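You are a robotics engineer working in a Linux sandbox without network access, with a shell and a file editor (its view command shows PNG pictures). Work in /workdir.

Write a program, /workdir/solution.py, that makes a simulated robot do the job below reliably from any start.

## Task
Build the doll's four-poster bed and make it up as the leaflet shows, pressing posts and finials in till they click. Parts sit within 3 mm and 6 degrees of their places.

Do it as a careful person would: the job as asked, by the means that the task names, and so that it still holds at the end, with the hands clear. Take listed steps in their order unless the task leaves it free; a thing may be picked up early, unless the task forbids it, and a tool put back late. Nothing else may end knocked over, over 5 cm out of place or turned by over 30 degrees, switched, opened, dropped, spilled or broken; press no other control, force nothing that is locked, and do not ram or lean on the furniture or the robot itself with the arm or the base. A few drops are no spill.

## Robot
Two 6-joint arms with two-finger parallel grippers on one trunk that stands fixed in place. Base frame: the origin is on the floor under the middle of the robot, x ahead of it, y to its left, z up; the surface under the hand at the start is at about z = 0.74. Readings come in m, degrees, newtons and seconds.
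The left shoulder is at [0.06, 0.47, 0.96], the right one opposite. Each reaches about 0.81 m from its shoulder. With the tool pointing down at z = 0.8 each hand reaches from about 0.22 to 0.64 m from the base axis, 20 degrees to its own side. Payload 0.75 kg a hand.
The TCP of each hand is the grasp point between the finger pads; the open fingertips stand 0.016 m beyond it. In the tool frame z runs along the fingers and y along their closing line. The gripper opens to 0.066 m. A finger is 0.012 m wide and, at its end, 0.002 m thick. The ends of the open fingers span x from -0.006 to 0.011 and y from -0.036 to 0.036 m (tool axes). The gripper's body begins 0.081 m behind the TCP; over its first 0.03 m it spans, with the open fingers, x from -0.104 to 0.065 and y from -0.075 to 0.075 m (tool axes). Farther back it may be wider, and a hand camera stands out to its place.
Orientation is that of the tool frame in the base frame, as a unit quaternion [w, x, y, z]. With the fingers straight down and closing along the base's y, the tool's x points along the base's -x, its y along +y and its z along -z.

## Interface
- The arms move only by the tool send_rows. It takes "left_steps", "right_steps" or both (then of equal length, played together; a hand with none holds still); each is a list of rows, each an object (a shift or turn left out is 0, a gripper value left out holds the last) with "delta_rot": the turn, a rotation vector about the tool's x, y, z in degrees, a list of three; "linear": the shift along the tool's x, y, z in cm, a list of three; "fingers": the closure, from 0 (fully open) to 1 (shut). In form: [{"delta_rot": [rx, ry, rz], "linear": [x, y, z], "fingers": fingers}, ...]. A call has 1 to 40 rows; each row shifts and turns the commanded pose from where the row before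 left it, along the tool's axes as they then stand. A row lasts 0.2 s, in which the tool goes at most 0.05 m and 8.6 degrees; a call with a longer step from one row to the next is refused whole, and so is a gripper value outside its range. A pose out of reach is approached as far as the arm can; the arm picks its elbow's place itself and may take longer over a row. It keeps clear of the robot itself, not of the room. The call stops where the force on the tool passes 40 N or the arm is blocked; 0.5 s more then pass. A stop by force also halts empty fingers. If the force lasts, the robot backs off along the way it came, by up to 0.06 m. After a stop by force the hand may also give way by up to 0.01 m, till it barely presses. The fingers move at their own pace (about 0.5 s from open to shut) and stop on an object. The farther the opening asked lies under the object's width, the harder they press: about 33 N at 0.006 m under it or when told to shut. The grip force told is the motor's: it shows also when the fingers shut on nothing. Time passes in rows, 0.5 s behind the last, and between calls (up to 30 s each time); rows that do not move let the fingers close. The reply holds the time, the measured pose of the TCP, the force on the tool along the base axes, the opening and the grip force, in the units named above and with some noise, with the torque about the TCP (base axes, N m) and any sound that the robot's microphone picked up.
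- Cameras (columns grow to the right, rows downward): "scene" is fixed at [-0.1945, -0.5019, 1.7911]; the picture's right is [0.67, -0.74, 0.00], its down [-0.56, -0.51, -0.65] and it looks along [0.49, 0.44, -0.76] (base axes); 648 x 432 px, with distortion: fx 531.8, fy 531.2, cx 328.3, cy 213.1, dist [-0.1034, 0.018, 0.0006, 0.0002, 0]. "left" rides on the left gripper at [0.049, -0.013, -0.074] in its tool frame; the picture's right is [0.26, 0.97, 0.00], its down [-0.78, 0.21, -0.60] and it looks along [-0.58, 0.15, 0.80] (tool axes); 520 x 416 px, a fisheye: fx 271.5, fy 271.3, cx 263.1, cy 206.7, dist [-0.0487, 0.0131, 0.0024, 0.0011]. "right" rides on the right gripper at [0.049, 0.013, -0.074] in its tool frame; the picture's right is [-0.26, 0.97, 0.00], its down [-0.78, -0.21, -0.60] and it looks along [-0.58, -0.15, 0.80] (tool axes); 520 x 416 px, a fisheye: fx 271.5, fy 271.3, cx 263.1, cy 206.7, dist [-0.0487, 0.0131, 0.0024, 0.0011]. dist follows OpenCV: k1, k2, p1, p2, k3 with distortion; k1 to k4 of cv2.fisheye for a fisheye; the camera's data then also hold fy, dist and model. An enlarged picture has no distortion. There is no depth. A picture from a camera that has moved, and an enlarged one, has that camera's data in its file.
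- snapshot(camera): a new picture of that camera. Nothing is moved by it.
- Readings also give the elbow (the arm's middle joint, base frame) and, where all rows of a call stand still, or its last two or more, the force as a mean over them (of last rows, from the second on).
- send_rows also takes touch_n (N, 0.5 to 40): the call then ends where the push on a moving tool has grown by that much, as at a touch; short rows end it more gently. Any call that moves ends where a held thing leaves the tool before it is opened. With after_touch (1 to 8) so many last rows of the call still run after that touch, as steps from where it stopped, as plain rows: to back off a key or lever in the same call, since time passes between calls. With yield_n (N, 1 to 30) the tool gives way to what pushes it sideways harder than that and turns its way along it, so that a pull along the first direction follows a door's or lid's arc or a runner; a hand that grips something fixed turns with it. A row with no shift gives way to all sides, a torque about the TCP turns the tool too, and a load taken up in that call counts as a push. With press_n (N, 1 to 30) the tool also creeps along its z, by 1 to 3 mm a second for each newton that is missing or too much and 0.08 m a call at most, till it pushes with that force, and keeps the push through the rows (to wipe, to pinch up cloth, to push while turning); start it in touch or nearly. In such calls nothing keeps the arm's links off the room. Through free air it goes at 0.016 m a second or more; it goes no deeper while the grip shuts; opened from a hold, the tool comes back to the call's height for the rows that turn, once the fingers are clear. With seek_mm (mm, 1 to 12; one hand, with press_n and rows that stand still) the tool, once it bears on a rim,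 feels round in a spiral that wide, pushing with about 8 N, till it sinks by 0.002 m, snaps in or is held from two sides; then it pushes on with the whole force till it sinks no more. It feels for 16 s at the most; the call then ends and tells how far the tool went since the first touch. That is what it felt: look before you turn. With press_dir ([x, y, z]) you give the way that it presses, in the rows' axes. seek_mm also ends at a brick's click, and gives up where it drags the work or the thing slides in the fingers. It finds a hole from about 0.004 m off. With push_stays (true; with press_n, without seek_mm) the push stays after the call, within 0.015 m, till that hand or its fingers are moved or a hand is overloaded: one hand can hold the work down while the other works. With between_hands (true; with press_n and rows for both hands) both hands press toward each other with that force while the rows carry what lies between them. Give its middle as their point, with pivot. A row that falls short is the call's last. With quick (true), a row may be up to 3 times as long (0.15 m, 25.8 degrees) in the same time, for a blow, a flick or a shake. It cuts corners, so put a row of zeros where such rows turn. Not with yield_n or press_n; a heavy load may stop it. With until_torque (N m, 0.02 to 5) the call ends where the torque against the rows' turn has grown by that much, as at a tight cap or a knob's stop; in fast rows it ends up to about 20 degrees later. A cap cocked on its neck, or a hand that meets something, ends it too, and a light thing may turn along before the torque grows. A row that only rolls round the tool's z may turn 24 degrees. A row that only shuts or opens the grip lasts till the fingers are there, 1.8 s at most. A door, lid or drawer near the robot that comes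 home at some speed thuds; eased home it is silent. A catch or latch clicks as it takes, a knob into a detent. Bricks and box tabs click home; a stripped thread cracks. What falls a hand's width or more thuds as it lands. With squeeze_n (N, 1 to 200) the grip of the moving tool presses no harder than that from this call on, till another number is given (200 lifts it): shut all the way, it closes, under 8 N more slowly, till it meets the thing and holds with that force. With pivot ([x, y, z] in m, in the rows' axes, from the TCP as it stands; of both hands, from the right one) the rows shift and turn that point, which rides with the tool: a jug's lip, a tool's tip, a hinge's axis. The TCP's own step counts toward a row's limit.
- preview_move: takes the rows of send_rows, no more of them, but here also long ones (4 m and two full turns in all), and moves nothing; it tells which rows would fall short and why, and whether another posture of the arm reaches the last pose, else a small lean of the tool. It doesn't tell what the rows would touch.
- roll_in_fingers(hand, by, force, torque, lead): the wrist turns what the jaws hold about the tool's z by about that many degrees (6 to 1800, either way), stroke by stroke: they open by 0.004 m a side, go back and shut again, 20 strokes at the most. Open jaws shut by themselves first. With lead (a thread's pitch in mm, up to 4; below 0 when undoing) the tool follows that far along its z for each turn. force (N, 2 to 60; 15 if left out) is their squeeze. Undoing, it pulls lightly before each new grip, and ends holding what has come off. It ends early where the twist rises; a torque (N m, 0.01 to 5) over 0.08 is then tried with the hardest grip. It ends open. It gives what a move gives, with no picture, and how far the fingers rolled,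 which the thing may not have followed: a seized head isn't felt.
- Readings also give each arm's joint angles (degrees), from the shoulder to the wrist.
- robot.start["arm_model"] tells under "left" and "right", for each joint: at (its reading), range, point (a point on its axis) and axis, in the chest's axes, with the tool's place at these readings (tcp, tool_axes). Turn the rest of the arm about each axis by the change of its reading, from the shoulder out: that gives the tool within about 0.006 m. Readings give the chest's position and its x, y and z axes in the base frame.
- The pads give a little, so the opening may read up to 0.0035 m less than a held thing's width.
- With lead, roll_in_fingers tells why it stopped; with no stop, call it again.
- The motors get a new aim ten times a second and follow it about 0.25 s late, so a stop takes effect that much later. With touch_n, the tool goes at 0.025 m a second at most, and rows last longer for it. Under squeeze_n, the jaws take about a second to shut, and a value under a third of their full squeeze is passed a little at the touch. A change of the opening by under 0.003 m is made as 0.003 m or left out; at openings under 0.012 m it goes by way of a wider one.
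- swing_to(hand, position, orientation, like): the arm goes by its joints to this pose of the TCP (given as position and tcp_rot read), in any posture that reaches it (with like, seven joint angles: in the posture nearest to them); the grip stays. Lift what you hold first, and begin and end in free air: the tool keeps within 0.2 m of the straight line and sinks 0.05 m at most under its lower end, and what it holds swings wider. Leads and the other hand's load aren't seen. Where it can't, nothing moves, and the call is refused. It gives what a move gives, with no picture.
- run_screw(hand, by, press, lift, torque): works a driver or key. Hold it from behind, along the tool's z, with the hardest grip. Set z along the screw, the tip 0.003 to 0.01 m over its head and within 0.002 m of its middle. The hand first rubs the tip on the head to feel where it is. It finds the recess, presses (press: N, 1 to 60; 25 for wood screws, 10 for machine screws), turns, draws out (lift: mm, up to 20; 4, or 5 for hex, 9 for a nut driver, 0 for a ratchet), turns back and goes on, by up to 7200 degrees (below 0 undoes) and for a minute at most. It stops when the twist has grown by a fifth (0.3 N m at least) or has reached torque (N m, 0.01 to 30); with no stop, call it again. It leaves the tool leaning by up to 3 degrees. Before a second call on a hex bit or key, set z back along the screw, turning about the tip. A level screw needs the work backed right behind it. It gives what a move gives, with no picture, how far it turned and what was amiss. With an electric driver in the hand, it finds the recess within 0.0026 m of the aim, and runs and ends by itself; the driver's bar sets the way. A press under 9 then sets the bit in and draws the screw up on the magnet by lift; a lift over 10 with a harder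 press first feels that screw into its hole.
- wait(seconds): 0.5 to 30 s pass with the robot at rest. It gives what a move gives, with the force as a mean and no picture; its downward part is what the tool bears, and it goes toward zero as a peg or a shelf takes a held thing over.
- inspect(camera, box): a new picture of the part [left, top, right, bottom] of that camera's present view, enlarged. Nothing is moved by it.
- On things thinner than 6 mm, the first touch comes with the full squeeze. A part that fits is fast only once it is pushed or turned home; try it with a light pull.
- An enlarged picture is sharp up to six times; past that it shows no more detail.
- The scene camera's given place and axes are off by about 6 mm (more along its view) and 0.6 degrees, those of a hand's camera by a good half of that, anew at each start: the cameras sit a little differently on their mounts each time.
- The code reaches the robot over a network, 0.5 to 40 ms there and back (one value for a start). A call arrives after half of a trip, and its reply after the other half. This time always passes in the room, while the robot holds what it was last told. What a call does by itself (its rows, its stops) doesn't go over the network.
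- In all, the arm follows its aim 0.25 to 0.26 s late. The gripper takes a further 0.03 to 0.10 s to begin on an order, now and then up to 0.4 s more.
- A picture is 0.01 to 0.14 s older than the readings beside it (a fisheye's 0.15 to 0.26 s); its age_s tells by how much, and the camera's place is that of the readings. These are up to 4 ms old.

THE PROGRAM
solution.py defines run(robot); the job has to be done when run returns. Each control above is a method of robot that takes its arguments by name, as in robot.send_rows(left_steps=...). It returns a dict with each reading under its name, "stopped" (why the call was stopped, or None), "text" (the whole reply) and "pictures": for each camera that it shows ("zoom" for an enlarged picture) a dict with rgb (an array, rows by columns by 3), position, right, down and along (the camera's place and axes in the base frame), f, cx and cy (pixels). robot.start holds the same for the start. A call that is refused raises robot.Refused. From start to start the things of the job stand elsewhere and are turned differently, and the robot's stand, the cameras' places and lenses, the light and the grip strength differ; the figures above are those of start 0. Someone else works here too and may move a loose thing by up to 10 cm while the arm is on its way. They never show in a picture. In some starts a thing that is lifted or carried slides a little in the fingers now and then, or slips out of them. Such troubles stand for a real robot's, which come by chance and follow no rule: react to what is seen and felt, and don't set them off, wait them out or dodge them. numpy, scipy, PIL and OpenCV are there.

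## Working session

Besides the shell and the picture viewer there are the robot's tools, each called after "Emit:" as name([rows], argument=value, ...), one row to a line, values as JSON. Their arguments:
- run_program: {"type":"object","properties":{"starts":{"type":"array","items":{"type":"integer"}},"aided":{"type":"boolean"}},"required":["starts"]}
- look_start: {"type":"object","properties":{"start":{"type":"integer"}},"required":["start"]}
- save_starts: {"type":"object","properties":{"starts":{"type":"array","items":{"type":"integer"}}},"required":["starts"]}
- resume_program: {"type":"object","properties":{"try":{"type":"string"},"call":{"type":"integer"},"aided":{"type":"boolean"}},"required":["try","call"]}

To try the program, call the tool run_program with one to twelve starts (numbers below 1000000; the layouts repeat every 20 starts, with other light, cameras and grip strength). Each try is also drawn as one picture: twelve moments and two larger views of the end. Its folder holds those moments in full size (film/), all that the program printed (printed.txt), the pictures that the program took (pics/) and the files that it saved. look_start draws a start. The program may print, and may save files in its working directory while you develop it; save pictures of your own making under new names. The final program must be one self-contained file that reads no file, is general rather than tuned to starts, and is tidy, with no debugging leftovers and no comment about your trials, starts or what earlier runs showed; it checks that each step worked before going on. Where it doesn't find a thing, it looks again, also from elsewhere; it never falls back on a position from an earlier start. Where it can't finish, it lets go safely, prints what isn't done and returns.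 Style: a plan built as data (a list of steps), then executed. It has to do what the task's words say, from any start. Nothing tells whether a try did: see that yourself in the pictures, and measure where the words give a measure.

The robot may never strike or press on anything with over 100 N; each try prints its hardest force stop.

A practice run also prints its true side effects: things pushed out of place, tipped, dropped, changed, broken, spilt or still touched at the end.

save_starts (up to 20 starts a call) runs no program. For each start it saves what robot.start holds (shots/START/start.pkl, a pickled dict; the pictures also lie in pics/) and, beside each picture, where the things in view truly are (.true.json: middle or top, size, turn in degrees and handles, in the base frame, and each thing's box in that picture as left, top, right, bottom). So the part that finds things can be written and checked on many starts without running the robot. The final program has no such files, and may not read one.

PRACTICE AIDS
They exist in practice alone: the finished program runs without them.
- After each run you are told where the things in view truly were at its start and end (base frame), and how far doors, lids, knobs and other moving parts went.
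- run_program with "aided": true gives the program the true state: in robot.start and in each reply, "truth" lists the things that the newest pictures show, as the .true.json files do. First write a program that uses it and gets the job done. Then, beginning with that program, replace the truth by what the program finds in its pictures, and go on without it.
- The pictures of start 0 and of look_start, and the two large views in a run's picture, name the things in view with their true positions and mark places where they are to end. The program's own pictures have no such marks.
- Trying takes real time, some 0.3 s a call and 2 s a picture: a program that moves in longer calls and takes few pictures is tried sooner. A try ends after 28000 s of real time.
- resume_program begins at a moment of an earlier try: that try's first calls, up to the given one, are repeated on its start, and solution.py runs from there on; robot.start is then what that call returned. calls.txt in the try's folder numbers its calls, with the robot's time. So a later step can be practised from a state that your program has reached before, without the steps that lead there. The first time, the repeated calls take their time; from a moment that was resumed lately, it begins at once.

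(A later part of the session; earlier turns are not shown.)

Emit:
run_program(starts=[160,161,162,163,164,165,166,167,168,169,170,171])

```text
start 160: the program ran to its end; ended at 1593 s after 1003 calls; force stops 0; side effects: none; picture: runs/041_start160/film.png
truly, at the start (base frame, m): linen trundle middle [0.392, 0.094, 0.758], turned 71.0 degrees; headboard middle [0.39, 0.255, 0.777], turned -90.0 degrees; footboard middle [0.39, -0.115, 0.766], turned -90.0 degrees; striped mattress middle [0.555, 0.458, 0.758], turned -99.0 degrees; patchwork quilt middle [0.657, 0.339, 0.753], turned 158.0 degrees; bed pillow middle [0.427, 0.258, 0.755], turned -12.0 degrees; canopy frame middle [0.487, -0.133, 0.757], turned -105.0 degrees; bed post middle [0.595, -0.095, 0.808], turned -90.0 degrees; bed post middle [0.595, -0.153, 0.808], turned -90.0 degrees; bed post middle [0.595, -0.211, 0.808], turned -90.0 degrees; bed post middle [0.595, -0.269, 0.808], turned -90.0 degrees; brass finial middle [0.332, 0.303, 0.748], turned -167.0 degrees; brass finial middle [0.467, 0.417, 0.755], turned -20.0 degrees; brass finial middle [0.456, -0.021, 0.755], turned 33.0 degrees; brass finial middle [0.309, -0.235, 0.746], turned 125.0 degrees; grey project board middle [0.5, 0.07, 0.751], turned -90.0 degrees
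truly, at the end (base frame, m): linen trundle middle [0.563, 0.07, 0.776], turned -90.0 degrees; headboard middle [0.576, 0.136, 0.815], turned -180.0 degrees; footboard middle [0.575, 0.002, 0.804], turned 0.0 degrees; striped mattress middle [0.575, 0.069, 0.797], turned 91.0 degrees; patchwork quilt middle [0.575, 0.054, 0.81], turned 90.0 degrees; bed pillow middle [0.575, 0.115, 0.812], turned -90.0 degrees; canopy frame middle [0.576, 0.07, 0.906], turned -90.0 degrees; bed post middle [0.611, 0.002, 0.847], turned -41.0 degrees; bed post middle [0.611, 0.138, 0.847], turned -107.0 degrees; bed post middle [0.539, 0.002, 0.847], turned -50.0 degrees; bed post middle [0.539, 0.138, 0.847], turned 4.0 degrees; brass finial middle [0.54, 0.002, 0.92], turned -165.0 degrees; brass finial middle [0.612, 0.002, 0.92], turned 154.0 degrees; brass finial middle [0.611, 0.138, 0.92], turned 93.0 degrees; brass finial middle [0.539, 0.138, 0.92], turned 106.0 degrees
The bed is built and made up.

start 161: the program ran to its end; ended at 552 s after 322 calls; force stops 0; side effects: none; picture: runs/041_start161/film.png
truly, at the start (base frame, m): linen trundle middle [0.334, 0.065, 0.758], turned 4.0 degrees; headboard middle [0.34, 0.205, 0.777], turned -90.0 degrees; footboard middle [0.34, -0.165, 0.766], turned -90.0 degrees; striped mattress middle [0.449, 0.213, 0.758], turned -5.0 degrees; patchwork quilt middle [0.573, 0.326, 0.753], turned -23.0 degrees; bed pillow middle [0.283, 0.302, 0.753], turned -65.0 degrees; canopy frame middle [0.44, -0.21, 0.757], turned -90.0 degrees; bed post middle [0.545, -0.145, 0.808], turned -90.0 degrees; bed post middle [0.545, -0.203, 0.808], turned -90.0 degrees; bed post middle [0.545, -0.261, 0.808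], turned -90.0 degrees; bed post middle [0.545, -0.319, 0.808], turned -90.0 degrees; brass finial middle [0.56, 0.161, 0.755], turned 71.0 degrees; brass finial middle [0.278, 0.154, 0.746], turned 175.0 degrees; brass finial middle [0.367, -0.296, 0.755], turned 178.0 degrees; brass finial middle [0.363, -0.258, 0.755], turned -26.0 degrees; grey project board middle [0.45, 0.02, 0.751], turned -90.0 degrees
truly, at the end (base frame, m): linen trundle middle [0.514, 0.02, 0.776], turned -90.0 degrees; headboard middle [0.525, 0.086, 0.815], turned -180.0 degrees; footboard middle [0.526, -0.048, 0.804], turned 0.0 degrees; striped mattress middle [0.524, 0.019, 0.797], turned 90.0 degrees; patchwork quilt middle [0.573, 0.326, 0.753], turned -23.0 degrees; bed pillow middle [0.283, 0.302, 0.753], turned -65.0 degrees; canopy frame middle [0.44, -0.21, 0.757], turned -90.0 degrees; bed post middle [0.545, -0.145, 0.808], turned -90.0 degrees; bed post middle [0.545, -0.203, 0.808], turned -90.0 degrees; bed post middle [0.545, -0.261, 0.808], turned -90.0 degrees; bed post middle [0.545, -0.319, 0.808], turned -90.0 degrees; brass finial middle [0.562, 0.161, 0.755], turned -17.0 degrees; brass finial middle [0.278, 0.154, 0.746], turned 175.0 degrees; brass finial middle [0.367, -0.292, 0.755], turned 88.0 degrees; brass finial middle [0.365, -0.255, 0.755], turned 63.0 degrees
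Trouble: the mattress does not sit right.
Trouble: the mattress does not sit right.
Trouble: the mattress does not sit right.
Trouble: the mattress does not sit right.
Trouble: the mattress does not sit right.
Trouble: the mattress does not sit right.
Trouble: the mattress does not sit right.
Trouble: the mattress does not sit right.
Trouble: the mattress does not sit right.
Trouble: the mattress does not sit right.
Not done: mattress, pillow, quilt, post, post, post, post, canopy, finial, finial, finial, finial.

start 162: the program ran to its end; ended at 1541 s after 920 calls; force stops 0; side effects: none; picture: runs/041_start162/film.png
truly, at the start (base frame, m): linen trundle middle [0.346, -0.042, 0.758], turned -153.0 degrees; headboard middle [0.34, 0.155, 0.777], turned -90.0 degrees; footboard middle [0.34, -0.215, 0.766], turned -90.0 degrees; striped mattress middle [0.393, 0.203, 0.758], turned 88.0 degrees; patchwork quilt middle [0.519, 0.359, 0.753], turned 87.0 degrees; bed pillow middle [0.393, 0.303, 0.755], turned -170.0 degrees; canopy frame middle [0.44, -0.26, 0.757], turned -90.0 degrees; bed post middle [0.545, -0.195, 0.808], turned -90.0 degrees; bed post middle [0.545, -0.253, 0.808], turned -90.0 degrees; bed post middle [0.545, -0.311, 0.808], turned -90.0 degrees; bed post middle [0.545, -0.369, 0.808], turned -90.0 degrees; brass finial middle [0.275, 0.18, 0.746], turned -173.0 degrees; brass finial middle [0.566, 0.153, 0.755], turned -105.0 degrees; brass finial middle [0.518, -0.261, 0.755], turned 60.0 degrees; brass finial middle [0.357, -0.385, 0.755], turned 127.0 degrees; grey project board middle [0.45, -0.03, 0.751], turned -90.0 degrees
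truly, at the end (base frame, m): linen trundle middle [0.513, -0.03, 0.776], turned -90.0 degrees; headboard middle [0.526, 0.04, 0.815], turned 180.0 degrees; footboard middle [0.526, -0.098, 0.804], turned 0.0 degrees; striped mattress middle [0.526, -0.03, 0.797], turned 91.0 degrees; patchwork quilt middle [0.525, -0.047, 0.81], turned 89.0 degrees; bed pillow middle [0.525, 0.014, 0.812], turned -90.0 degrees; canopy frame middle [0.526, -0.03, 0.906], turned 90.0 degrees; bed post middle [0.561, -0.098, 0.847], turned -75.0 degrees; bed post middle [0.561, 0.038, 0.847], turned 7.0 degrees; bed post middle [0.489, -0.098, 0.847], turned 71.0 degrees; bed post middle [0.489, 0.038, 0.847], turned -179.0 degrees; brass finial middle [0.49, -0.098, 0.92], turned 50.0 degrees; brass finial middle [0.49, 0.038, 0.92], turned -158.0 degrees; brass finial middle [0.562, 0.038, 0.92], turned 159.0 degrees; brass finial middle [0.562, -0.098, 0.92], turned -124.0 degrees
The bed is built and made up.

start 163: the program ran to its end; ended at 1369 s after 938 calls; force stops 0; side effects: none; picture: runs/041_start163/film.png
truly, at the start (base frame, m): linen trundle middle [0.314, 0.056, 0.758], turned 178.0 degrees; headboard middle [0.34, 0.205, 0.777], turned -90.0 degrees; footboard middle [0.34, -0.165, 0.766], turned -90.0 degrees; striped mattress middle [0.478, 0.33, 0.758], turned -101.0 degrees; patchwork quilt middle [0.445, 0.195, 0.753], turned 163.0 degrees; bed pillow middle [0.598, 0.309, 0.755], turned 115.0 degrees; canopy frame middle [0.44, -0.21, 0.757], turned -90.0 degrees; bed post middle [0.545, -0.145, 0.808], turned -90.0 degrees; bed post middle [0.545, -0.203, 0.808], turned -90.0 degrees; bed post middle [0.545, -0.261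, 0.808], turned -90.0 degrees; bed post middle [0.545, -0.319, 0.808], turned -90.0 degrees; brass finial middle [0.344, 0.385, 0.755], turned -108.0 degrees; brass finial middle [0.399, 0.014, 0.755], turned 131.0 degrees; brass finial middle [0.512, -0.303, 0.755], turned 75.0 degrees; brass finial middle [0.379, -0.347, 0.755], turned 100.0 degrees; grey project board middle [0.45, 0.02, 0.751], turned -90.0 degrees
truly, at the end (base frame, m): linen trundle middle [0.513, 0.021, 0.776], turned -90.0 degrees; headboard middle [0.525, 0.088, 0.815], turned -180.0 degrees; footboard middle [0.524, -0.048, 0.804], turned 0.0 degrees; striped mattress middle [0.525, 0.02, 0.797], turned 90.0 degrees; patchwork quilt middle [0.525, 0.004, 0.81], turned 90.0 degrees; bed pillow middle [0.525, 0.064, 0.812], turned 90.0 degrees; canopy frame middle [0.525, 0.02, 0.906], turned -90.0 degrees; bed post middle [0.561, -0.048, 0.847], turned -57.0 degrees; bed post middle [0.561, 0.088, 0.847], turned -32.0 degrees; bed post middle [0.489, -0.048, 0.847], turned -47.0 degrees; bed post middle [0.489, 0.088, 0.847], turned 19.0 degrees; brass finial middle [0.489, -0.049, 0.92], turned -178.0 degrees; brass finial middle [0.561, 0.088, 0.92], turned 81.0 degrees; brass finial middle [0.489, 0.087, 0.92], turned 179.0 degrees; brass finial middle [0.561, -0.048, 0.92], turned -140.0 degrees
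Trouble: the pillow has slid in the fingers.
The bed is built and made up.

start 164: the program ran to its end; ended at 1558 s after 964 calls; force stops 0; side effects: none; picture: runs/041_start164/film.png
truly, at the start (base frame, m): linen trundle middle [0.403, 0.048, 0.758], turned -170.0 degrees; headboard middle [0.39, 0.205, 0.777], turned -90.0 degrees; footboard middle [0.39, -0.165, 0.766], turned -90.0 degrees; striped mattress middle [0.47, 0.225, 0.758], turned -90.0 degrees; patchwork quilt middle [0.663, 0.311, 0.753], turned 14.0 degrees; bed pillow middle [0.338, 0.256, 0.755], turned -111.0 degrees; canopy frame middle [0.49, -0.21, 0.757], turned -90.0 degrees; bed post middle [0.595, -0.145, 0.808], turned -90.0 degrees; bed post middle [0.595, -0.203, 0.808], turned -90.0 degrees; bed post middle [0.595, -0.261, 0.808], turned -90.0 degrees; bed post middle [0.595, -0.319, 0.808], turned -90.0 degrees; brass finial middle [0.415, 0.403, 0.755], turned 115.0 degrees; brass finial middle [0.535, 0.344, 0.755], turned 0.0 degrees; brass finial middle [0.377, -0.117, 0.755], turned -149.0 degrees; brass finial middle [0.409, -0.248, 0.755], turned -103.0 degrees; grey project board middle [0.5, 0.02, 0.751], turned -90.0 degrees
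truly, at the end (base frame, m): linen trundle middle [0.564, 0.02, 0.776], turned -90.0 degrees; headboard middle [0.575, 0.088, 0.815], turned 180.0 degrees; footboard middle [0.575, -0.048, 0.804], turned 180.0 degrees; striped mattress middle [0.575, 0.02, 0.797], turned -90.0 degrees; patchwork quilt middle [0.575, 0.004, 0.81], turned -90.0 degrees; bed pillow middle [0.575, 0.064, 0.812], turned -90.0 degrees; canopy frame middle [0.575, 0.021, 0.906], turned -90.0 degrees; bed post middle [0.611, -0.048, 0.847], turned -57.0 degrees; bed post middle [0.611, 0.088, 0.847], turned -94.0 degrees; bed post middle [0.539, -0.048, 0.847], turned -48.0 degrees; bed post middle [0.539, 0.088, 0.847], turned 43.0 degrees; brass finial middle [0.54, 0.089, 0.92], turned -177.0 degrees; brass finial middle [0.539, -0.047, 0.92], turned 154.0 degrees; brass finial middle [0.611, -0.048, 0.92], turned -70.0 degrees; brass finial middle [0.612, 0.088, 0.92], turned 138.0 degrees
The bed is built and made up.

start 165: the program ran to its end; ended at 1801 s after 1118 calls; force stops 0; side effects: none; picture: runs/041_start165/film.png
truly, at the start (base frame, m): linen trundle middle [0.378, 0.057, 0.758], turned -21.0 degrees; headboard middle [0.39, 0.155, 0.777], turned -90.0 degrees; footboard middle [0.39, -0.215, 0.766], turned -90.0 degrees; striped mattress middle [0.631, 0.305, 0.758], turned -35.0 degrees; patchwork quilt middle [0.51, 0.219, 0.753], turned 68.0 degrees; bed pillow middle [0.383, 0.342, 0.755], turned 175.0 degrees; canopy frame middle [0.517, -0.351, 0.757], turned 83.0 degrees; bed post middle [0.595, -0.195, 0.808], turned -90.0 degrees; bed post middle [0.595, -0.253, 0.808], turned -90.0 degrees; bed post middle [0.595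, -0.311, 0.808], turned -90.0 degrees; bed post middle [0.595, -0.369, 0.808], turned -90.0 degrees; brass finial middle [0.349, 0.169, 0.755], turned 42.0 degrees; brass finial middle [0.497, 0.336, 0.755], turned -59.0 degrees; brass finial middle [0.458, -0.217, 0.755], turned -96.0 degrees; brass finial middle [0.434, -0.387, 0.755], turned -16.0 degrees; grey project board middle [0.5, -0.03, 0.751], turned -90.0 degrees
truly, at the end (base frame, m): linen trundle middle [0.564, -0.03, 0.776], turned -90.0 degrees; headboard middle [0.575, 0.038, 0.815], turned -1.0 degrees; footboard middle [0.575, -0.098, 0.804], turned 0.0 degrees; striped mattress middle [0.576, -0.03, 0.797], turned -90.0 degrees; patchwork quilt middle [0.575, -0.047, 0.81], turned 90.0 degrees; bed pillow middle [0.575, 0.015, 0.812], turned -90.0 degrees; canopy frame middle [0.575, -0.031, 0.906], turned 90.0 degrees; bed post middle [0.611, -0.098, 0.847], turned -63.0 degrees; bed post middle [0.611, 0.038, 0.847], turned -19.0 degrees; bed post middle [0.539, -0.098, 0.847], turned -54.0 degrees; bed post middle [0.539, 0.038, 0.847], turned -17.0 degrees; brass finial middle [0.539, 0.037, 0.92], turned 77.0 degrees; brass finial middle [0.539, -0.099, 0.92], turned 160.0 degrees; brass finial middle [0.611, -0.099, 0.92], turned -69.0 degrees; brass finial middle [0.611, 0.037, 0.92], turned -131.0 degrees
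Trouble: the trundle does not show well in the fingers.
The bed is built and made up.

start 166: the program ran to its end; ended at 1499 s after 993 calls; force stops 0; side effects: none; picture: runs/041_start166/film.png
truly, at the start (base frame, m): linen trundle middle [0.376, 0.11, 0.758], turned -94.0 degrees; headboard middle [0.39, 0.205, 0.777], turned -90.0 degrees; footboard middle [0.39, -0.165, 0.766], turned -90.0 degrees; striped mattress middle [0.47, 0.225, 0.758], turned -90.0 degrees; patchwork quilt middle [0.623, 0.2, 0.753], turned 77.0 degrees; bed pillow middle [0.506, 0.389, 0.755], turned 66.0 degrees; canopy frame middle [0.508, -0.222, 0.757], turned -70.0 degrees; bed post middle [0.595, -0.145, 0.808], turned -90.0 degrees; bed post middle [0.595, -0.203, 0.808], turned -90.0 degrees; bed post middle [0.595, -0.261, 0.808], turned -90.0 degrees; bed post middle [0.595, -0.319, 0.808], turned -90.0 degrees; brass finial middle [0.622, 0.35, 0.755], turned 12.0 degrees; brass finial middle [0.601, 0.398, 0.755], turned 120.0 degrees; brass finial middle [0.391, 0.002, 0.755], turned 140.0 degrees; brass finial middle [0.626, -0.319, 0.755], turned -99.0 degrees; grey project board middle [0.5, 0.02, 0.751], turned -90.0 degrees
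truly, at the end (base frame, m): linen trundle middle [0.566, 0.021, 0.776], turned -90.0 degrees; headboard middle [0.577, 0.089, 0.815], turned -180.0 degrees; footboard middle [0.576, -0.047, 0.804], turned -180.0 degrees; striped mattress middle [0.576, 0.02, 0.797], turned -90.0 degrees; patchwork quilt middle [0.577, 0.005, 0.81], turned 89.0 degrees; bed pillow middle [0.576, 0.066, 0.812], turned 90.0 degrees; canopy frame middle [0.576, 0.021, 0.906], turned -90.0 degrees; bed post middle [0.613, -0.047, 0.847], turned 31.0 degrees; bed post middle [0.612, 0.089, 0.847], turned -107.0 degrees; bed post middle [0.541, -0.047, 0.847], turned 31.0 degrees; bed post middle [0.54, 0.089, 0.847], turned -138.0 degrees; brass finial middle [0.612, 0.089, 0.92], turned 96.0 degrees; brass finial middle [0.54, -0.047, 0.92], turned 154.0 degrees; brass finial middle [0.612, -0.047, 0.92], turned -171.0 degrees; brass finial middle [0.54, 0.089, 0.92], turned -105.0 degrees
Trouble: the post has slipped out of the fingers.
The bed is built and made up.

start 167: the program ran to its end; ended at 1568 s after 974 calls; force stops 0; side effects: none; picture: runs/041_start167/film.png
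truly, at the start (base frame, m): linen trundle middle [0.347, -0.08, 0.758], turned -90.0 degrees; headboard middle [0.34, 0.105, 0.777], turned -90.0 degrees; footboard middle [0.34, -0.265, 0.766], turned -90.0 degrees; striped mattress middle [0.42, 0.125, 0.758], turned -90.0 degrees; patchwork quilt middle [0.474, 0.246, 0.753], turned -24.0 degrees; bed pillow middle [0.298, 0.058, 0.755], turned 170.0 degrees; canopy frame middle [0.447, -0.29, 0.757], turned -84.0 degrees; bed post middle [0.545, -0.245, 0.808], turned -90.0 degrees; bed post middle [0.545, -0.303, 0.808], turned -90.0 degrees; bed post middle [0.545, -0.361, 0.808], turned -90.0 degrees; bed post middle [0.545, -0.419, 0.808], turned -90.0 degrees; brass finial middle [0.528, 0.17, 0.755], turned 163.0 degrees; brass finial middle [0.479, 0.319, 0.746], turned -151.0 degrees; brass finial middle [0.6, -0.284, 0.755], turned -2.0 degrees; brass finial middle [0.517, -0.448, 0.755], turned 136.0 degrees; grey project board middle [0.45, -0.08, 0.751], turned -90.0 degrees
truly, at the end (base frame, m): linen trundle middle [0.514, -0.08, 0.776], turned -90.0 degrees; headboard middle [0.525, -0.01, 0.815], turned -180.0 degrees; footboard middle [0.525, -0.148, 0.804], turned -180.0 degrees; striped mattress middle [0.527, -0.081, 0.797], turned -90.0 degrees; patchwork quilt middle [0.526, -0.097, 0.81], turned -90.0 degrees; bed pillow middle [0.525, -0.036, 0.812], turned -90.0 degrees; canopy frame middle [0.526, -0.08, 0.906], turned 90.0 degrees; bed post middle [0.561, -0.148, 0.847], turned -76.0 degrees; bed post middle [0.561, -0.012, 0.847], turned -30.0 degrees; bed post middle [0.489, -0.148, 0.847], turned 105.0 degrees; bed post middle [0.489, -0.012, 0.847], turned 0.0 degrees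; brass finial middle [0.562, -0.148, 0.92], turned -107.0 degrees; brass finial middle [0.562, -0.012, 0.92], turned -119.0 degrees; brass finial middle [0.49, -0.012, 0.92], turned -131.0 degrees; brass finial middle [0.49, -0.148, 0.92], turned -109.0 degrees
Trouble: the pillow has slipped out of the fingers.
Trouble: the finial has slipped out of the fingers.
The bed is built and made up.

start 168: the program ran to its end; ended at 1450 s after 923 calls; force stops 0; side effects: none; picture: runs/041_start168/film.png
truly, at the start (base frame, m): linen trundle middle [0.397, 0.02, 0.758], turned -90.0 degrees; headboard middle [0.39, 0.205, 0.777], turned -90.0 degrees; footboard middle [0.39, -0.165, 0.766], turned -90.0 degrees; striped mattress middle [0.472, 0.296, 0.758], turned 69.0 degrees; patchwork quilt middle [0.628, 0.2, 0.753], turned -90.0 degrees; bed pillow middle [0.347, 0.113, 0.755], turned -99.0 degrees; canopy frame middle [0.498, -0.242, 0.757], turned -63.0 degrees; bed post middle [0.595, -0.145, 0.808], turned -90.0 degrees; bed post middle [0.595, -0.203, 0.808], turned -90.0 degrees; bed post middle [0.595, -0.261, 0.808], turned -90.0 degrees; bed post middle [0.595, -0.319, 0.808], turned -90.0 degrees; brass finial middle [0.547, 0.316, 0.755], turned 104.0 degrees; brass finial middle [0.414, 0.101, 0.755], turned -117.0 degrees; brass finial middle [0.36, -0.22, 0.755], turned -53.0 degrees; brass finial middle [0.328, -0.112, 0.746], turned -118.0 degrees; grey project board middle [0.5, 0.02, 0.751], turned -90.0 degrees
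truly, at the end (base frame, m): linen trundle middle [0.564, 0.02, 0.776], turned -90.0 degrees; headboard middle [0.576, 0.09, 0.815], turned 180.0 degrees; footboard middle [0.575, -0.048, 0.804], turned 180.0 degrees; striped mattress middle [0.575, 0.02, 0.797], turned 90.0 degrees; patchwork quilt middle [0.575, 0.004, 0.81], turned -90.0 degrees; bed pillow middle [0.575, 0.063, 0.812], turned 90.0 degrees; canopy frame middle [0.575, 0.02, 0.906], turned -90.0 degrees; bed post middle [0.611, -0.048, 0.847], turned -17.0 degrees; bed post middle [0.611, 0.088, 0.847], turned -124.0 degrees; bed post middle [0.539, -0.048, 0.847], turned 45.0 degrees; bed post middle [0.539, 0.088, 0.847], turned -131.0 degrees; brass finial middle [0.54, 0.088, 0.92], turned -179.0 degrees; brass finial middle [0.612, 0.088, 0.92], turned 117.0 degrees; brass finial middle [0.611, -0.048, 0.92], turned -71.0 degrees; brass finial middle [0.539, -0.048, 0.92], turned -70.0 degrees
The bed is built and made up.

start 169: the program ran to its end; ended at 1465 s after 944 calls; force stops 0; side effects: none; picture: runs/041_start169/film.png
truly, at the start (base frame, m): linen trundle middle [0.338, 0.075, 0.758], turned -100.0 degrees; headboard middle [0.34, 0.205, 0.777], turned -90.0 degrees; footboard middle [0.34, -0.165, 0.766], turned -90.0 degrees; striped mattress middle [0.407, 0.234, 0.758], turned -109.0 degrees; patchwork quilt middle [0.493, 0.394, 0.753], turned 124.0 degrees; bed pillow middle [0.38, 0.375, 0.755], turned -105.0 degrees; canopy frame middle [0.435, -0.32, 0.757], turned 53.0 degrees; bed post middle [0.545, -0.145, 0.808], turned -90.0 degrees; bed post middle [0.545, -0.203, 0.808], turned -90.0 degrees; bed post middle [0.545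, -0.261, 0.808], turned -90.0 degrees; bed post middle [0.545, -0.319, 0.808], turned -90.0 degrees; brass finial middle [0.574, 0.298, 0.755], turned 11.0 degrees; brass finial middle [0.558, 0.387, 0.755], turned 18.0 degrees; brass finial middle [0.581, -0.315, 0.755], turned -178.0 degrees; brass finial middle [0.314, -0.171, 0.755], turned 131.0 degrees; grey project board middle [0.45, 0.02, 0.751], turned -90.0 degrees
truly, at the end (base frame, m): linen trundle middle [0.513, 0.019, 0.776], turned -90.0 degrees; headboard middle [0.526, 0.088, 0.815], turned -180.0 degrees; footboard middle [0.525, -0.048, 0.804], turned 0.0 degrees; striped mattress middle [0.524, 0.02, 0.797], turned 90.0 degrees; patchwork quilt middle [0.525, 0.004, 0.81], turned 90.0 degrees; bed pillow middle [0.525, 0.064, 0.812], turned -91.0 degrees; canopy frame middle [0.524, 0.02, 0.906], turned -90.0 degrees; bed post middle [0.561, -0.048, 0.847], turned -57.0 degrees; bed post middle [0.561, 0.088, 0.847], turned -30.0 degrees; bed post middle [0.489, -0.048, 0.847], turned -44.0 degrees; bed post middle [0.489, 0.088, 0.847], turned 2.0 degrees; brass finial middle [0.56, -0.048, 0.92], turned 176.0 degrees; brass finial middle [0.56, 0.088, 0.92], turned 94.0 degrees; brass finial middle [0.488, 0.088, 0.92], turned -163.0 degrees; brass finial middle [0.488, -0.048, 0.92], turned 130.0 degrees
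The bed is built and made up.

start 170: the program ran to its end; ended at 1645 s after 966 calls; force stops 0; side effects: none; picture: runs/041_start170/film.png
truly, at the start (base frame, m): linen trundle middle [0.406, -0.102, 0.758], turned 180.0 degrees; headboard middle [0.39, 0.155, 0.777], turned -90.0 degrees; footboard middle [0.39, -0.215, 0.766], turned -90.0 degrees; striped mattress middle [0.395, 0.014, 0.758], turned 30.0 degrees; patchwork quilt middle [0.457, 0.26, 0.753], turned 92.0 degrees; bed pillow middle [0.333, 0.18, 0.753], turned 112.0 degrees; canopy frame middle [0.463, -0.352, 0.757], turned -85.0 degrees; bed post middle [0.595, -0.195, 0.808], turned -90.0 degrees; bed post middle [0.595, -0.253, 0.808], turned -90.0 degrees; bed post middle [0.595, -0.311, 0.808], turned -90.0 degrees; bed post middle [0.595, -0.369, 0.808], turned -90.0 degrees; brass finial middle [0.352, 0.223, 0.755], turned 31.0 degrees; brass finial middle [0.394, 0.094, 0.755], turned -45.0 degrees; brass finial middle [0.597, -0.156, 0.755], turned -158.0 degrees; brass finial middle [0.328, -0.433, 0.746], turned 85.0 degrees; grey project board middle [0.5, -0.03, 0.751], turned -90.0 degrees
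truly, at the end (base frame, m): linen trundle middle [0.563, -0.029, 0.776], turned -90.0 degrees; headboard middle [0.575, 0.038, 0.815], turned 0.0 degrees; footboard middle [0.576, -0.098, 0.804], turned 0.0 degrees; striped mattress middle [0.575, -0.03, 0.797], turned 90.0 degrees; patchwork quilt middle [0.575, -0.046, 0.81], turned -90.0 degrees; bed pillow middle [0.575, 0.015, 0.812], turned -90.0 degrees; canopy frame middle [0.575, -0.03, 0.906], turned -90.0 degrees; bed post middle [0.611, -0.098, 0.847], turned -16.0 degrees; bed post middle [0.611, 0.038, 0.847], turned -28.0 degrees; bed post middle [0.539, -0.098, 0.847], turned 48.0 degrees; bed post middle [0.539, 0.038, 0.847], turned -140.0 degrees; brass finial middle [0.539, -0.098, 0.92], turned 138.0 degrees; brass finial middle [0.539, 0.038, 0.92], turned 131.0 degrees; brass finial middle [0.611, -0.098, 0.92], turned -69.0 degrees; brass finial middle [0.611, 0.038, 0.92], turned -152.0 degrees
Trouble: the trundle is not where it was.
Trouble: the footboard has slid in the fingers.
Trouble: the footboard has slid in the fingers.
The bed is built and made up.

start 171: the program ran to its end; ended at 526 s after 355 calls; force stops 0; side effects: none; picture: runs/041_start171/film.png
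truly, at the start (base frame, m): linen trundle middle [0.4, 0.031, 0.758], turned -58.0 degrees; headboard middle [0.39, 0.255, 0.777], turned -90.0 degrees; footboard middle [0.39, -0.115, 0.766], turned -90.0 degrees; striped mattress middle [0.453, 0.31, 0.758], turned 109.0 degrees; patchwork quilt middle [0.6, 0.239, 0.753], turned -14.0 degrees; bed pillow middle [0.402, 0.19, 0.755], turned -15.0 degrees; canopy frame middle [0.49, -0.16, 0.757], turned -90.0 degrees; bed post middle [0.595, -0.095, 0.808], turned -90.0 degrees; bed post middle [0.595, -0.153, 0.808], turned -90.0 degrees; bed post middle [0.595, -0.211, 0.808], turned -90.0 degrees; bed post middle [0.595, -0.269, 0.808], turned -90.0 degrees; brass finial middle [0.589, 0.426, 0.755], turned -74.0 degrees; brass finial middle [0.406, 0.454, 0.755], turned 58.0 degrees; brass finial middle [0.644, -0.131, 0.755], turned -124.0 degrees; brass finial middle [0.557, -0.313, 0.755], turned -29.0 degrees; grey project board middle [0.5, 0.07, 0.751], turned -90.0 degrees
truly, at the end (base frame, m): linen trundle middle [0.564, 0.069, 0.776], turned -90.0 degrees; headboard middle [0.574, 0.138, 0.815], turned -180.0 degrees; footboard middle [0.575, 0.002, 0.804], turned 1.0 degrees; striped mattress middle [0.576, 0.072, 0.797], turned -90.0 degrees; patchwork quilt middle [0.6, 0.239, 0.753], turned -14.0 degrees; bed pillow middle [0.402, 0.19, 0.755], turned -15.0 degrees; canopy frame middle [0.49, -0.16, 0.757], turned -90.0 degrees; bed post middle [0.595, -0.095, 0.808], turned -90.0 degrees; bed post middle [0.595, -0.153, 0.808], turned -90.0 degrees; bed post middle [0.595, -0.211, 0.808], turned -90.0 degrees; bed post middle [0.595, -0.269, 0.808], turned -90.0 degrees; brass finial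 middle [0.591, 0.426, 0.755], turned 15.0 degrees; brass finial middle [0.407, 0.453, 0.755], turned -31.0 degrees; brass finial middle [0.647, -0.133, 0.755], turned -34.0 degrees; brass finial middle [0.559, -0.31, 0.755], turned 61.0 degrees
Trouble: the mattress does not sit right.
Trouble: the mattress does not sit right.
Trouble: the mattress does not sit right.
Trouble: the mattress does not sit right.
Trouble: the mattress does not sit right.
Trouble: the mattress does not sit right.
Trouble: the mattress does not sit right.
Trouble: the mattress does not sit right.
Trouble: the mattress does not sit right.
Trouble: the mattress does not sit right.
Not done: mattress, pillow, quilt, post, post, post, post, canopy, finial, finial, finial, finial.
```

```bash
cd /workdir && ls runs/041_start161 runs/041_start161/pics | head -20 && ls runs/041_start161/pics | tail -40 | tr '\n' ' '; sed -n 1,80p dev/rp.py
```

```text
runs/041_start161:
calls.txt
film
film.png
pics
printed.txt
solution.py

runs/041_start161/pics:
000_left.json
000_left.png
000_right.json
000_right.png
000_scene.json
000_scene.png
007_left.json
007_left.png
010_zoom.json
010_zoom.png
012_zoom.json
331_zoom.json 331_zoom.png 332_zoom.json 332_zoom.png 334_zoom.json 334_zoom.png 335_zoom.json 335_zoom.png 337_zoom.json 337_zoom.png 338_zoom.json 338_zoom.png 340_zoom.json 340_zoom.png 341_zoom.json 341_zoom.png 343_zoom.json 343_zoom.png 345_zoom.json 345_zoom.png 347_zoom.json 347_zoom.png 348_zoom.json 348_zoom.png 350_zoom.json 350_zoom.png 351_zoom.json 351_zoom.png 353_zoom.json 353_zoom.png 354_zoom.json 354_zoom.png 356_zoom.json 356_zoom.png 357_zoom.json 357_zoom.png 359_zoom.json 359_zoom.png 360_zoom.json 360_zoom.png # rp.py RUN [last picture]: replays a tidy try's pictures through src (or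 $SRC), with the notes on; moves are taken as exact
import pickle,sys,json,glob,time,os
for f in sorted(glob.glob(os.environ.get('SRC','/workdir/src')+'/[a-z]_*.py')): exec(compile(open(f).read(),f,'exec'))
np.set_printoptions(precision=2,suppress=True,linewidth=200)
sys.path.insert(0,'/workdir/dev'); from mont import mont
exec(open('/workdir/dev/env.py').read().split("def draw")[1].split("def records")[0].join(['def draw','']))
class End(BaseException): pass
G={'n':0}
def campose(p): return frame(p['position'],Rotation.from_matrix(np.c_[p['right'],p['down'],p['along']]).as_matrix())
class Fake:
    class Refused(Exception): pass
    def __init__(s,run):
        s.start=pickle.load(open(f'/workdir/shots/{run.split("start")[1]}/start.pkl','rb'))
        s.files=[f for f in sorted(glob.glob(f'/workdir/runs/{run}/pics/*.png'),key=lambda f:int(os.path.basename(f).split('_')[0]))][3:]
        s.mount={}
        for h in HANDS:
            w,x,y,z=s.start[h+'_tcp_rot']; q=np.radians(np.delete(s.start[h+'_joint angles'],2))*np.where(AXES[:,2]==1,-1 if h=='left' else 1,1)
            s.mount[h]=inv(frame(s.start[h+'_position'],tool_pose(h,q)[:3,:3]))@campose(s.start['pictures'][h])
    def wait(s,**k): pass
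def fmt(g): return f'{(g[:3]*1e3).round(1)} {np.degrees(g[3:]).round(1)}'
def force(a): return ''
def show(p): return f"{p.kind}@{(p.centre*1e3).round(1)} yaw{np.degrees(np.arctan2(p.pose[1,0],p.pose[0,0])):.1f} tilt{angle(p.pose[:3,2],Z):.1f}"
def note(*a): print(f"[{G['n']}]",*(show(x) if isinstance(x,Part) else f'{x:.4f}' if isinstance(x,float) else x for x in a),flush=True)
def send(s,aims,rest=1): s.q=s.aim=np.array(aims[-1]); s.update()
Arm.send=send; Lead.at=lambda s,q,way: np.zeros(6); Lead.learn=lambda *a: None
def grip(s,opening,squeeze=200):
    s.opening=G.pop('w',.0015)-.0015 if opening==0 else opening; s.update()
Arm.grip=grip
def press(s,*a): s.clicked=True
Arm.press=press; Arm.call=lambda s,*a,**k: None
def settle(s,T,point,size,within,tries=6):
    note('settle',fmt(gap(s.pose,T))); s.q=s.offsets.joints(T); s.update()
    if G['n'] in G.get('fail',()): G['fail'].remove(G['n']); raise Trouble('(given) settle')
    return 0.
Arm.settle=settle
def picture(s,box=None):
    R=s.robot
    if not R.files: raise End
    f=R.files.pop(0); G['n']=int(os.path.basename(f).split('_')[0]); p=json.load(open(f[:-3]+'json')); p['rgb']=cv2.imread(f)[...,::-1].copy()
    if G['n']>G['last']: raise End
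    q=joints_for(s.hand,campose(p)@inv(R.mount[s.hand])); d=gap(s.pose,s.offsets.pose(q))
    if not norm(d[:3])<G.get('say',.008): note('   moved',s.hand,fmt(d))
    s.q=q; s.update(); v=View(p,s.camera); G['views']=G.get('views',[])[-2:]+[v]
    if box is not None and G['n']>=G['from'] and os.environ.get('BOX'):
        w,h=v.size; c=s.whole.project(v.origin+v.rays(np.array([[0,0],[w,h],[0,h],[w,0]],float))); note('   box asked',np.array(box,int),'got',c.round().astype(int).tolist())
    return v
Arm.picture=picture
_t=Hands.take_up
def take_up(s,part,way): G['w']=way.width; _t(s,part,way)
Hands.take_up=take_up
IMS=[];LAB=[]
_l=Room.locate
def locate(s,views,parts=(),reaches=CLOSELY):
    before=[a.pose for a in s.arms]; bed=s.bed.pose; c=_l(s,views,parts,reaches)
    if G['n']>=G.get('from',1e9):
        note('   locate',[fmt(gap(b,a.pose)) for b,a in zip(before,s.arms) if norm(gap(b,a.pose))>1e-6],'bed',fmt(gap(np.eye(4),s.bed.pose)),{getattr(k,'kind','board' if k is s.board else 'tip')[:4]:v for k,v in c.items()})
        for v in views: IMS.append(cv2.resize(draw(v,s.bodies(),list(c),1),(360,360))); LAB.append(G['n'])
    return c
Room.locate=locate
def replay(run,first,last,fail=(),survey=None):
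    G.update(last=last,fail=list(fail)); G['from']=first; R=G['R']=Job(Fake(run))
    try:
        R.survey(); note('survey',*R.parts[6:])
        for step in PLAN: R.do(step)
    except End: pass
    if IMS: mont(IMS[-30:],'/tmp/a.png',6,.85,LAB[-30:])
if __name__=='__main__': replay(sys.argv[1],*map(int,sys.argv[2:4]),map(int,sys.argv[4:]))
```

```bash
cd /workdir && cat src/k_job.py
```

```text
# ---------------------------------------------------------------- the job
# For parts that go into an opening: its depth, points round it, the part's size there, and the miss allowed; all in mm.
Fit = collections.namedtuple("Fit", "depth marks size within")
SLOT = Fit(11.2, list(itertools.product([0], (-30, 30), (11, 30))), 27, 0.45)
FITS = {
    "headboard": SLOT,
    "footboard": SLOT,
    "post": Fit(10.6, list(itertools.product((-9, 9), (-9, 9), (10, 35))), 15, 0.7),
    "canopy": Fit(7.7, list(itertools.product((-36, 36), (-68, 68), (-5, 25))), 70, 0.9),
    "finial": Fit(7.8, list(itertools.product((-9, 9), (-9, 9), (7, 35))), 15, 0.7),
}
EDGE = np.array([-4.8, 0, 7]) * MM
PRESSES = (8, 13, 18, 24, 30, 35, 40)


class Job(Hands):
    def on_bed(self, place, above=0.0):
        return shifted(self.bed.pose @ place, above * Z)

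    def approach(self, arm, place, above, marks):
        """Carry the held part to a little over its place, and have the other camera look on."""
        self.hover(arm, self.on_bed(place, above + 12 * MM), self.on_bed(place))
        self.watch(arm, marks, arm)
        self.look_in_hand([arm, arm.other], np.r_[marks, marks + 12 * MM * Z])

    def align(self, arm, place, above, marks, size, within):
        """Hold the part's origin so far above its place, as both cameras see it; a turn counts as the shift at this size."""
        part, weights = arm.held, np.array([1, 1, 0.4, size, size, size])
        for _ in range(4):
            arm.settle(self.on_bed(place, above) @ inv(part.local), part.local[:3, 3], size, 0.7 * within)
            before = inv(self.bed.pose) @ part.pose
            part.doubt = part.doubt + part.unsure(0.3, 0.5)
            seen = self.look([arm, arm.other], marks, part)
            after = inv(self.bed.pose) @ part.pose
            note("align", seen, fmt(gap(self.on_bed(place, above), part.pose)), "changed", fmt(gap(before, after)), part, self.bed)
            if seen < GLIMPSED:
                raise Trouble(f"the {part.kind} does not show over its place")
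            if norm(weights * gap(before, after)) < within:
                return

    def insert(self, arm, place):
        """Lower the held part into its opening, aiming anew where it lands on the rim; a round one slides down once let go."""
        part = arm.held
        depth, marks, size, within = (np.multiply(value, MM) for value in FITS[part.kind])
        marks = apply(self.on_bed(place), marks)
        self.approach(arm, place, depth, marks)
        self.bring(arm, self.on_bed(place, depth + 3 * MM))
        for attempt in range(8):
            if attempt % 2 == 0:
                if attempt:
                    self.look([arm, arm.other], marks, part)
                    self.watch(arm, marks, arm.other)
                self.align(arm, place, depth + 2 * MM, marks, size, within)
            miss = arm.settle(self.on_bed(place, depth + 1.5 * MM) @ inv(part.local), part.local[:3, 3], size, within)
            note("settled", miss, fmt(gap(self.on_bed(place, depth), part.pose)))
            self.bring(arm, self.on_bed(place, depth - 5.5 * MM), 2 * MM)
            self.shove(0.5)
            part.doubt = part.doubt + part.unsure(1, 2)
            if self.height(part, place) < depth - 3 * MM:
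                seen = self.look([arm, arm.other], marks, part)
                note("entered?", seen, fmt(gap(self.on_bed(place, depth), part.pose)), part, self.bed)
                if self.height(part, place) < depth - 2.5 * MM:
                    self.bring(arm, shifted(part.pose, -(self.height(part, place) + 1.5 * MM) * Z), 3 * MM)
                    arm.relax()
                    self.let_go(arm)
                    if part.kind in ROUND:
                        part.local, part.doubt = self.on_bed(place, MM), part.unsure((1, 1, 2), 2)
                    return
            self.bring(arm, self.on_bed(place, depth + 2.5 * MM))
        raise Trouble(f"the {part.kind} does not go in")

    def height(self, part, place):
        return part.pose[2, 3] - self.on_bed(place)[2, 3]

    def lay_on(self, arm, place):
        """Lay a soft part down; the mattress is aimed from above the rails that it goes between."""
        part, marks = arm.held, Part(arm.held.kind, self.on_bed(place)).marks
        rails = 6 * MM if part.kind == "mattress" else 0
        self.approach(arm, place, rails + 3 * MM, marks)
        self.align(arm, place, rails + 3 * MM, marks, 0.03, 1.0 * MM)
        miss = arm.settle(self.on_bed(place, rails + 0.5 * MM) @ inv(part.local), part.local[:3, 3], 0.03, 0.7 * MM)
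        note("settled", miss, fmt(gap(self.on_bed(place), part.pose)))
        if rails:
            self.bring(arm, self.on_bed(place, -MM))
        self.let_go(arm)

    def set_before(self, arm, place):
        """Put the trundle on the plate, and its nose under the bed."""
        part, before = arm.held, shifted(place, -18 * MM * X)
        self.hover(arm, self.on_bed(before, 12 * MM), self.on_bed(place))
        self.look_in_hand([arm], np.r_[part.marks, apply(self.on_bed(shifted(place, 0.05 * X)), part.corners)])
        self.bring(arm, self.on_bed(before, 3 * MM))
        arm.settle(self.on_bed(before, 2.5 * MM) @ inv(part.local), part.local[:3, 3], 0.05, 1.2 * MM, 3)
        self.bring(arm, self.on_bed(place, 0.5 * MM))
        self.let_go(arm)

    def push_under(self, part, place):
        """Push the trundle home with the fingertips, one on each side of its knob."""
        hands = [pose for pose, _, _ in pinches([(0, 0, 9.3)], Y, 10, range(-60, 1, 10), floor=6)]
        front = part.solids[0].points
        part.local, part.doubt = self.on_bed(self.lying_at(part, place)), part.unsure((3, 2, 0.2), (0.2, 0.2, 3))
        poses = [shifted(pose, front[:, 0].min() * X) for pose in fingertip_stances(hands, 0.035, front[:, 2].max())]
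        grips = stances(poses, 0.035, np.zeros(len(poses)))
        way = cheapest([[Stations(self, arm, part, [pose], 0, grips) for pose in (part.pose, self.on_bed(place))]
                        for arm in self.arms], grips)
        if way is None:
            raise Trouble("no hand can push the trundle")
        arm, stance = way.arm, inv(way.start) @ way.take
        arm.grip(way.width)
        self.travel(arm, arm.offsets.joints(part.pose @ shifted(stance, 4 * MM * (Z - X))), [arm.offsets.joints(way.leave)])
        self.make_sure(arm, part, place, [shifted(part.pose, MM * np.array([x, y, 0])) for x in range(-15, 16, 5) for y in (-2, 2)])
        arm.move(part.pose @ shifted(stance, -2 * MM * X))
        for short in np.array([25, 5, 0]) * MM:
            if (inv(self.on_bed(place)) @ part.pose)[0, 3] < -short - 0.7 * MM:
                stop = self.on_bed(shifted(place, -short * X))
                arm.move(stop @ stance, 5 * MM, free=False)
                part.local, part.doubt = stop, part.unsure((2, 2, 0.1), (0.1, 0.1, 2))
                self.shove(1)
                self.make_sure(arm, part, place)
                note("pushed", short, fmt(gap(stop @ stance, arm.pose)), fmt(gap(stop, part.pose)), part, self.bed)
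                stance = shifted(stance, np.clip((inv(part.pose) @ arm.pose - stance)[0, 3], -2 * MM, 2 * MM) * X)
        arm.move(shifted(arm.pose, -15 * MM * X) @ frame(-20 * MM * Z), free=False)
        self.check(part, place)

    def press_home(self, part, place):
        """Bear on the top of a part that stands in its hole, with the lower edge of the shut fingers, till it clicks."""
        if not any(arm.clicked for arm in self.arms):
            top, tilts = part.corners[:, 2].max() * Z, np.array([70, 64, 76, 58, 82])
            poses = [frame(top, turn(Y, 180 - tilt) @ turn(Z, 180)) @ frame(-EDGE) for tilt in tilts]
            way = station(self, self.arms, part, endings(part.kind, self.on_bed(place)), stances(poses, 0, abs(tilts - 70) / 20))
            if way is None:
                raise Trouble(f"no hand can press on the {part.kind}")
            arm = way.arm
            note("press plan", arm.hand, float(way.cost), round(angle(way.take[:3, 2], -Z)))
            arm.grip(0, FIRMLY)
            self.travel(arm, arm.offsets.joints(shifted(way.take, 15 * MM * Z)), [arm.offsets.joints(way.take)])
            with contextlib.suppress(Trouble):
                self.watch(arm, np.r_[part.marks, [apply(arm.pose, EDGE)]], arm)
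            around = apply(part.pose, top) + 0.04 * np.r_[np.eye(3), -np.eye(3)]
            seen = self.look([arm, arm.other], np.r_[part.marks, around], part, ROUGHLY[2:])
            note("there", seen, part, self.bed)
            stance = shifted(way.take, apply(part.pose, top) - apply(way.take, EDGE))
            arm.move(shifted(stance, 3 * MM * Z), 3 * MM)
            miss = arm.settle(shifted(stance, 2.5 * MM * Z), EDGE, 0.01, 1.3 * MM, 3)
            note("over top", miss)
            for newtons in PRESSES:
                if not arm.clicked and apply(arm.pose, EDGE)[2] > apply(stance, EDGE)[2] - 8 * MM:
                    arm.press(stance, EDGE, -newtons * Z)
                    note("pressed", newtons, fmt(gap(stance @ frame(EDGE), arm.pose @ frame(EDGE))), force(arm), arm.opening, part)
            arm.relax()
            arm.move(shifted(stance, 15 * MM * Z), free=False)
            self.shove(1.5)
            if not arm.clicked:
                part.begun = False
                raise Trouble(f"the {part.kind} did not click")
        part.local = place

    def make_sure(self, arm, part, place, others=()):
        """See that a part which was let go is still there, or in one of the other poses, and in line with its place."""
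        seen = self.look([arm], part.marks, part, ROUGHLY[2:], others)
        note("there", seen, part, self.bed)
        if seen < GLIMPSED or not self.sits(part, place, LEEWAYS[part.kind]):
            part.begun = False
            raise Trouble(f"the {part.kind} is not where it was left")

    def lying_at(self, part, place):
        """The part's pose on the bed, made level with this place."""
        return nudged(place, gap(place, inv(self.bed.pose) @ part.pose) * [1, 1, 0, 0, 0, 1])

    def check(self, part, place):
        """Make sure that a part which was let go sits in its place."""
        self.shove(1)
        goal = self.nearest(part, place)
        part.local = self.on_bed(goal)
        part.doubt = part.unsure((2, 2, 0.3), (0.3, 0.3, 3)) if part.kind == "trundle" else part.unsure(2, 3)
        seen = self.look(self.arms, part.marks, part, ROUGHLY[2:])
        note("check", seen, fmt(gap(self.on_bed(goal), part.pose)), part, self.bed)
        if seen < GLIMPSED or not self.sits(part, place):
            part.begun = False
            raise Trouble(f"the {part.kind} does not sit right")
        part.local = self.lying_at(part, goal) if part.kind in ("trundle", *SOFT) else goal

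    def install(self, step, part):
        """Bring a part to its place, unless it is there already, and see that it sits."""
        taken = not part.begun and self.fetch(part, step.place)
        if taken:
            step.put(self, *taken)
        part.begun = True
        step.finish(self, part, step.place)
        part.parent, part.placed, part.merit = self.bed, True, 1

    def do(self, step):
        """Carry out a step of the plan with the part that is known best; tells whether it is done."""
        part = max((part for part in self.parts if part.kind == step.kind and not part.placed), key=lambda part: part.merit)
        return self.persist(self.install, step, part)

    def wind_up(self):
        """Put down what is still held, and take the hands away."""
        for arm in self.arms:
            with contextlib.suppress(Trouble):
                if arm.held:
                    self.put_aside(arm)
        self.withdraw()
        for arm in 2 * self.arms:
            with contextlib.suppress(Trouble):
                self.park(arm)


Step = collections.namedtuple("Step", "kind place put finish")
PLAN = [
    Step("trundle", at(63.4, 0, FLOOR_Z), Job.set_before, Job.push_under),
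    Step("headboard", at(BED_X, 68, 38, 90), Job.insert, Job.check),
    Step("footboard", at(BED_X, -68, 38, 90), Job.insert, Job.check),
    Step("mattress", at(BED_X, 0, DECK_Z), Job.lay_on, Job.check),
    Step("pillow", at(BED_X, 44.3, 57), Job.lay_on, Job.check),
    Step("quilt", at(BED_X, -16.3, 57), Job.lay_on, Job.check),
    *(Step("post", at(x, y, 39.4), Job.insert, Job.press_home) for x, y in SOCKETS),
    Step("canopy", at(BED_X, 0, 149.2), Job.insert, Job.check),
    *(Step("finial", at(x, y, 158.4), Job.insert, Job.press_home) for x, y in SOCKETS),
]


def run(robot):
    job = Job(robot)
    undone = list(itertools.dropwhile(job.do, PLAN)) if job.survey() else PLAN
    job.wind_up()
    print(f"Not done: {', '.join(step.kind for step in undone)}." if undone else "The bed is built and made up.")
```

Emit:
save_starts(starts=[160,161,162,163,164,165,166,167,168,169,170,171])

```text
shots/160: start.pkl, pics/000_scene.true.json, pics/000_right.true.json, pics/000_left.true.json
shots/161: start.pkl, pics/000_scene.true.json, pics/000_right.true.json, pics/000_left.true.json
shots/162: start.pkl, pics/000_scene.true.json, pics/000_right.true.json, pics/000_left.true.json
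shots/163: start.pkl, pics/000_scene.true.json, pics/000_right.true.json, pics/000_left.true.json
shots/164: start.pkl, pics/000_scene.true.json, pics/000_right.true.json, pics/000_left.true.json
shots/165: start.pkl, pics/000_scene.true.json, pics/000_right.true.json, pics/000_left.true.json
shots/166: start.pkl, pics/000_scene.true.json, pics/000_right.true.json, pics/000_left.true.json
shots/167: start.pkl, pics/000_scene.true.json, pics/000_right.true.json, pics/000_left.true.json
shots/168: start.pkl, pics/000_scene.true.json, pics/000_right.true.json, pics/000_left.true.json
shots/169: start.pkl, pics/000_scene.true.json, pics/000_right.true.json, pics/000_left.true.json
shots/170: start.pkl, pics/000_scene.true.json, pics/000_right.true.json, pics/000_left.true.json
shots/171: start.pkl, pics/000_scene.true.json, pics/000_right.true.json, pics/000_left.true.json
```

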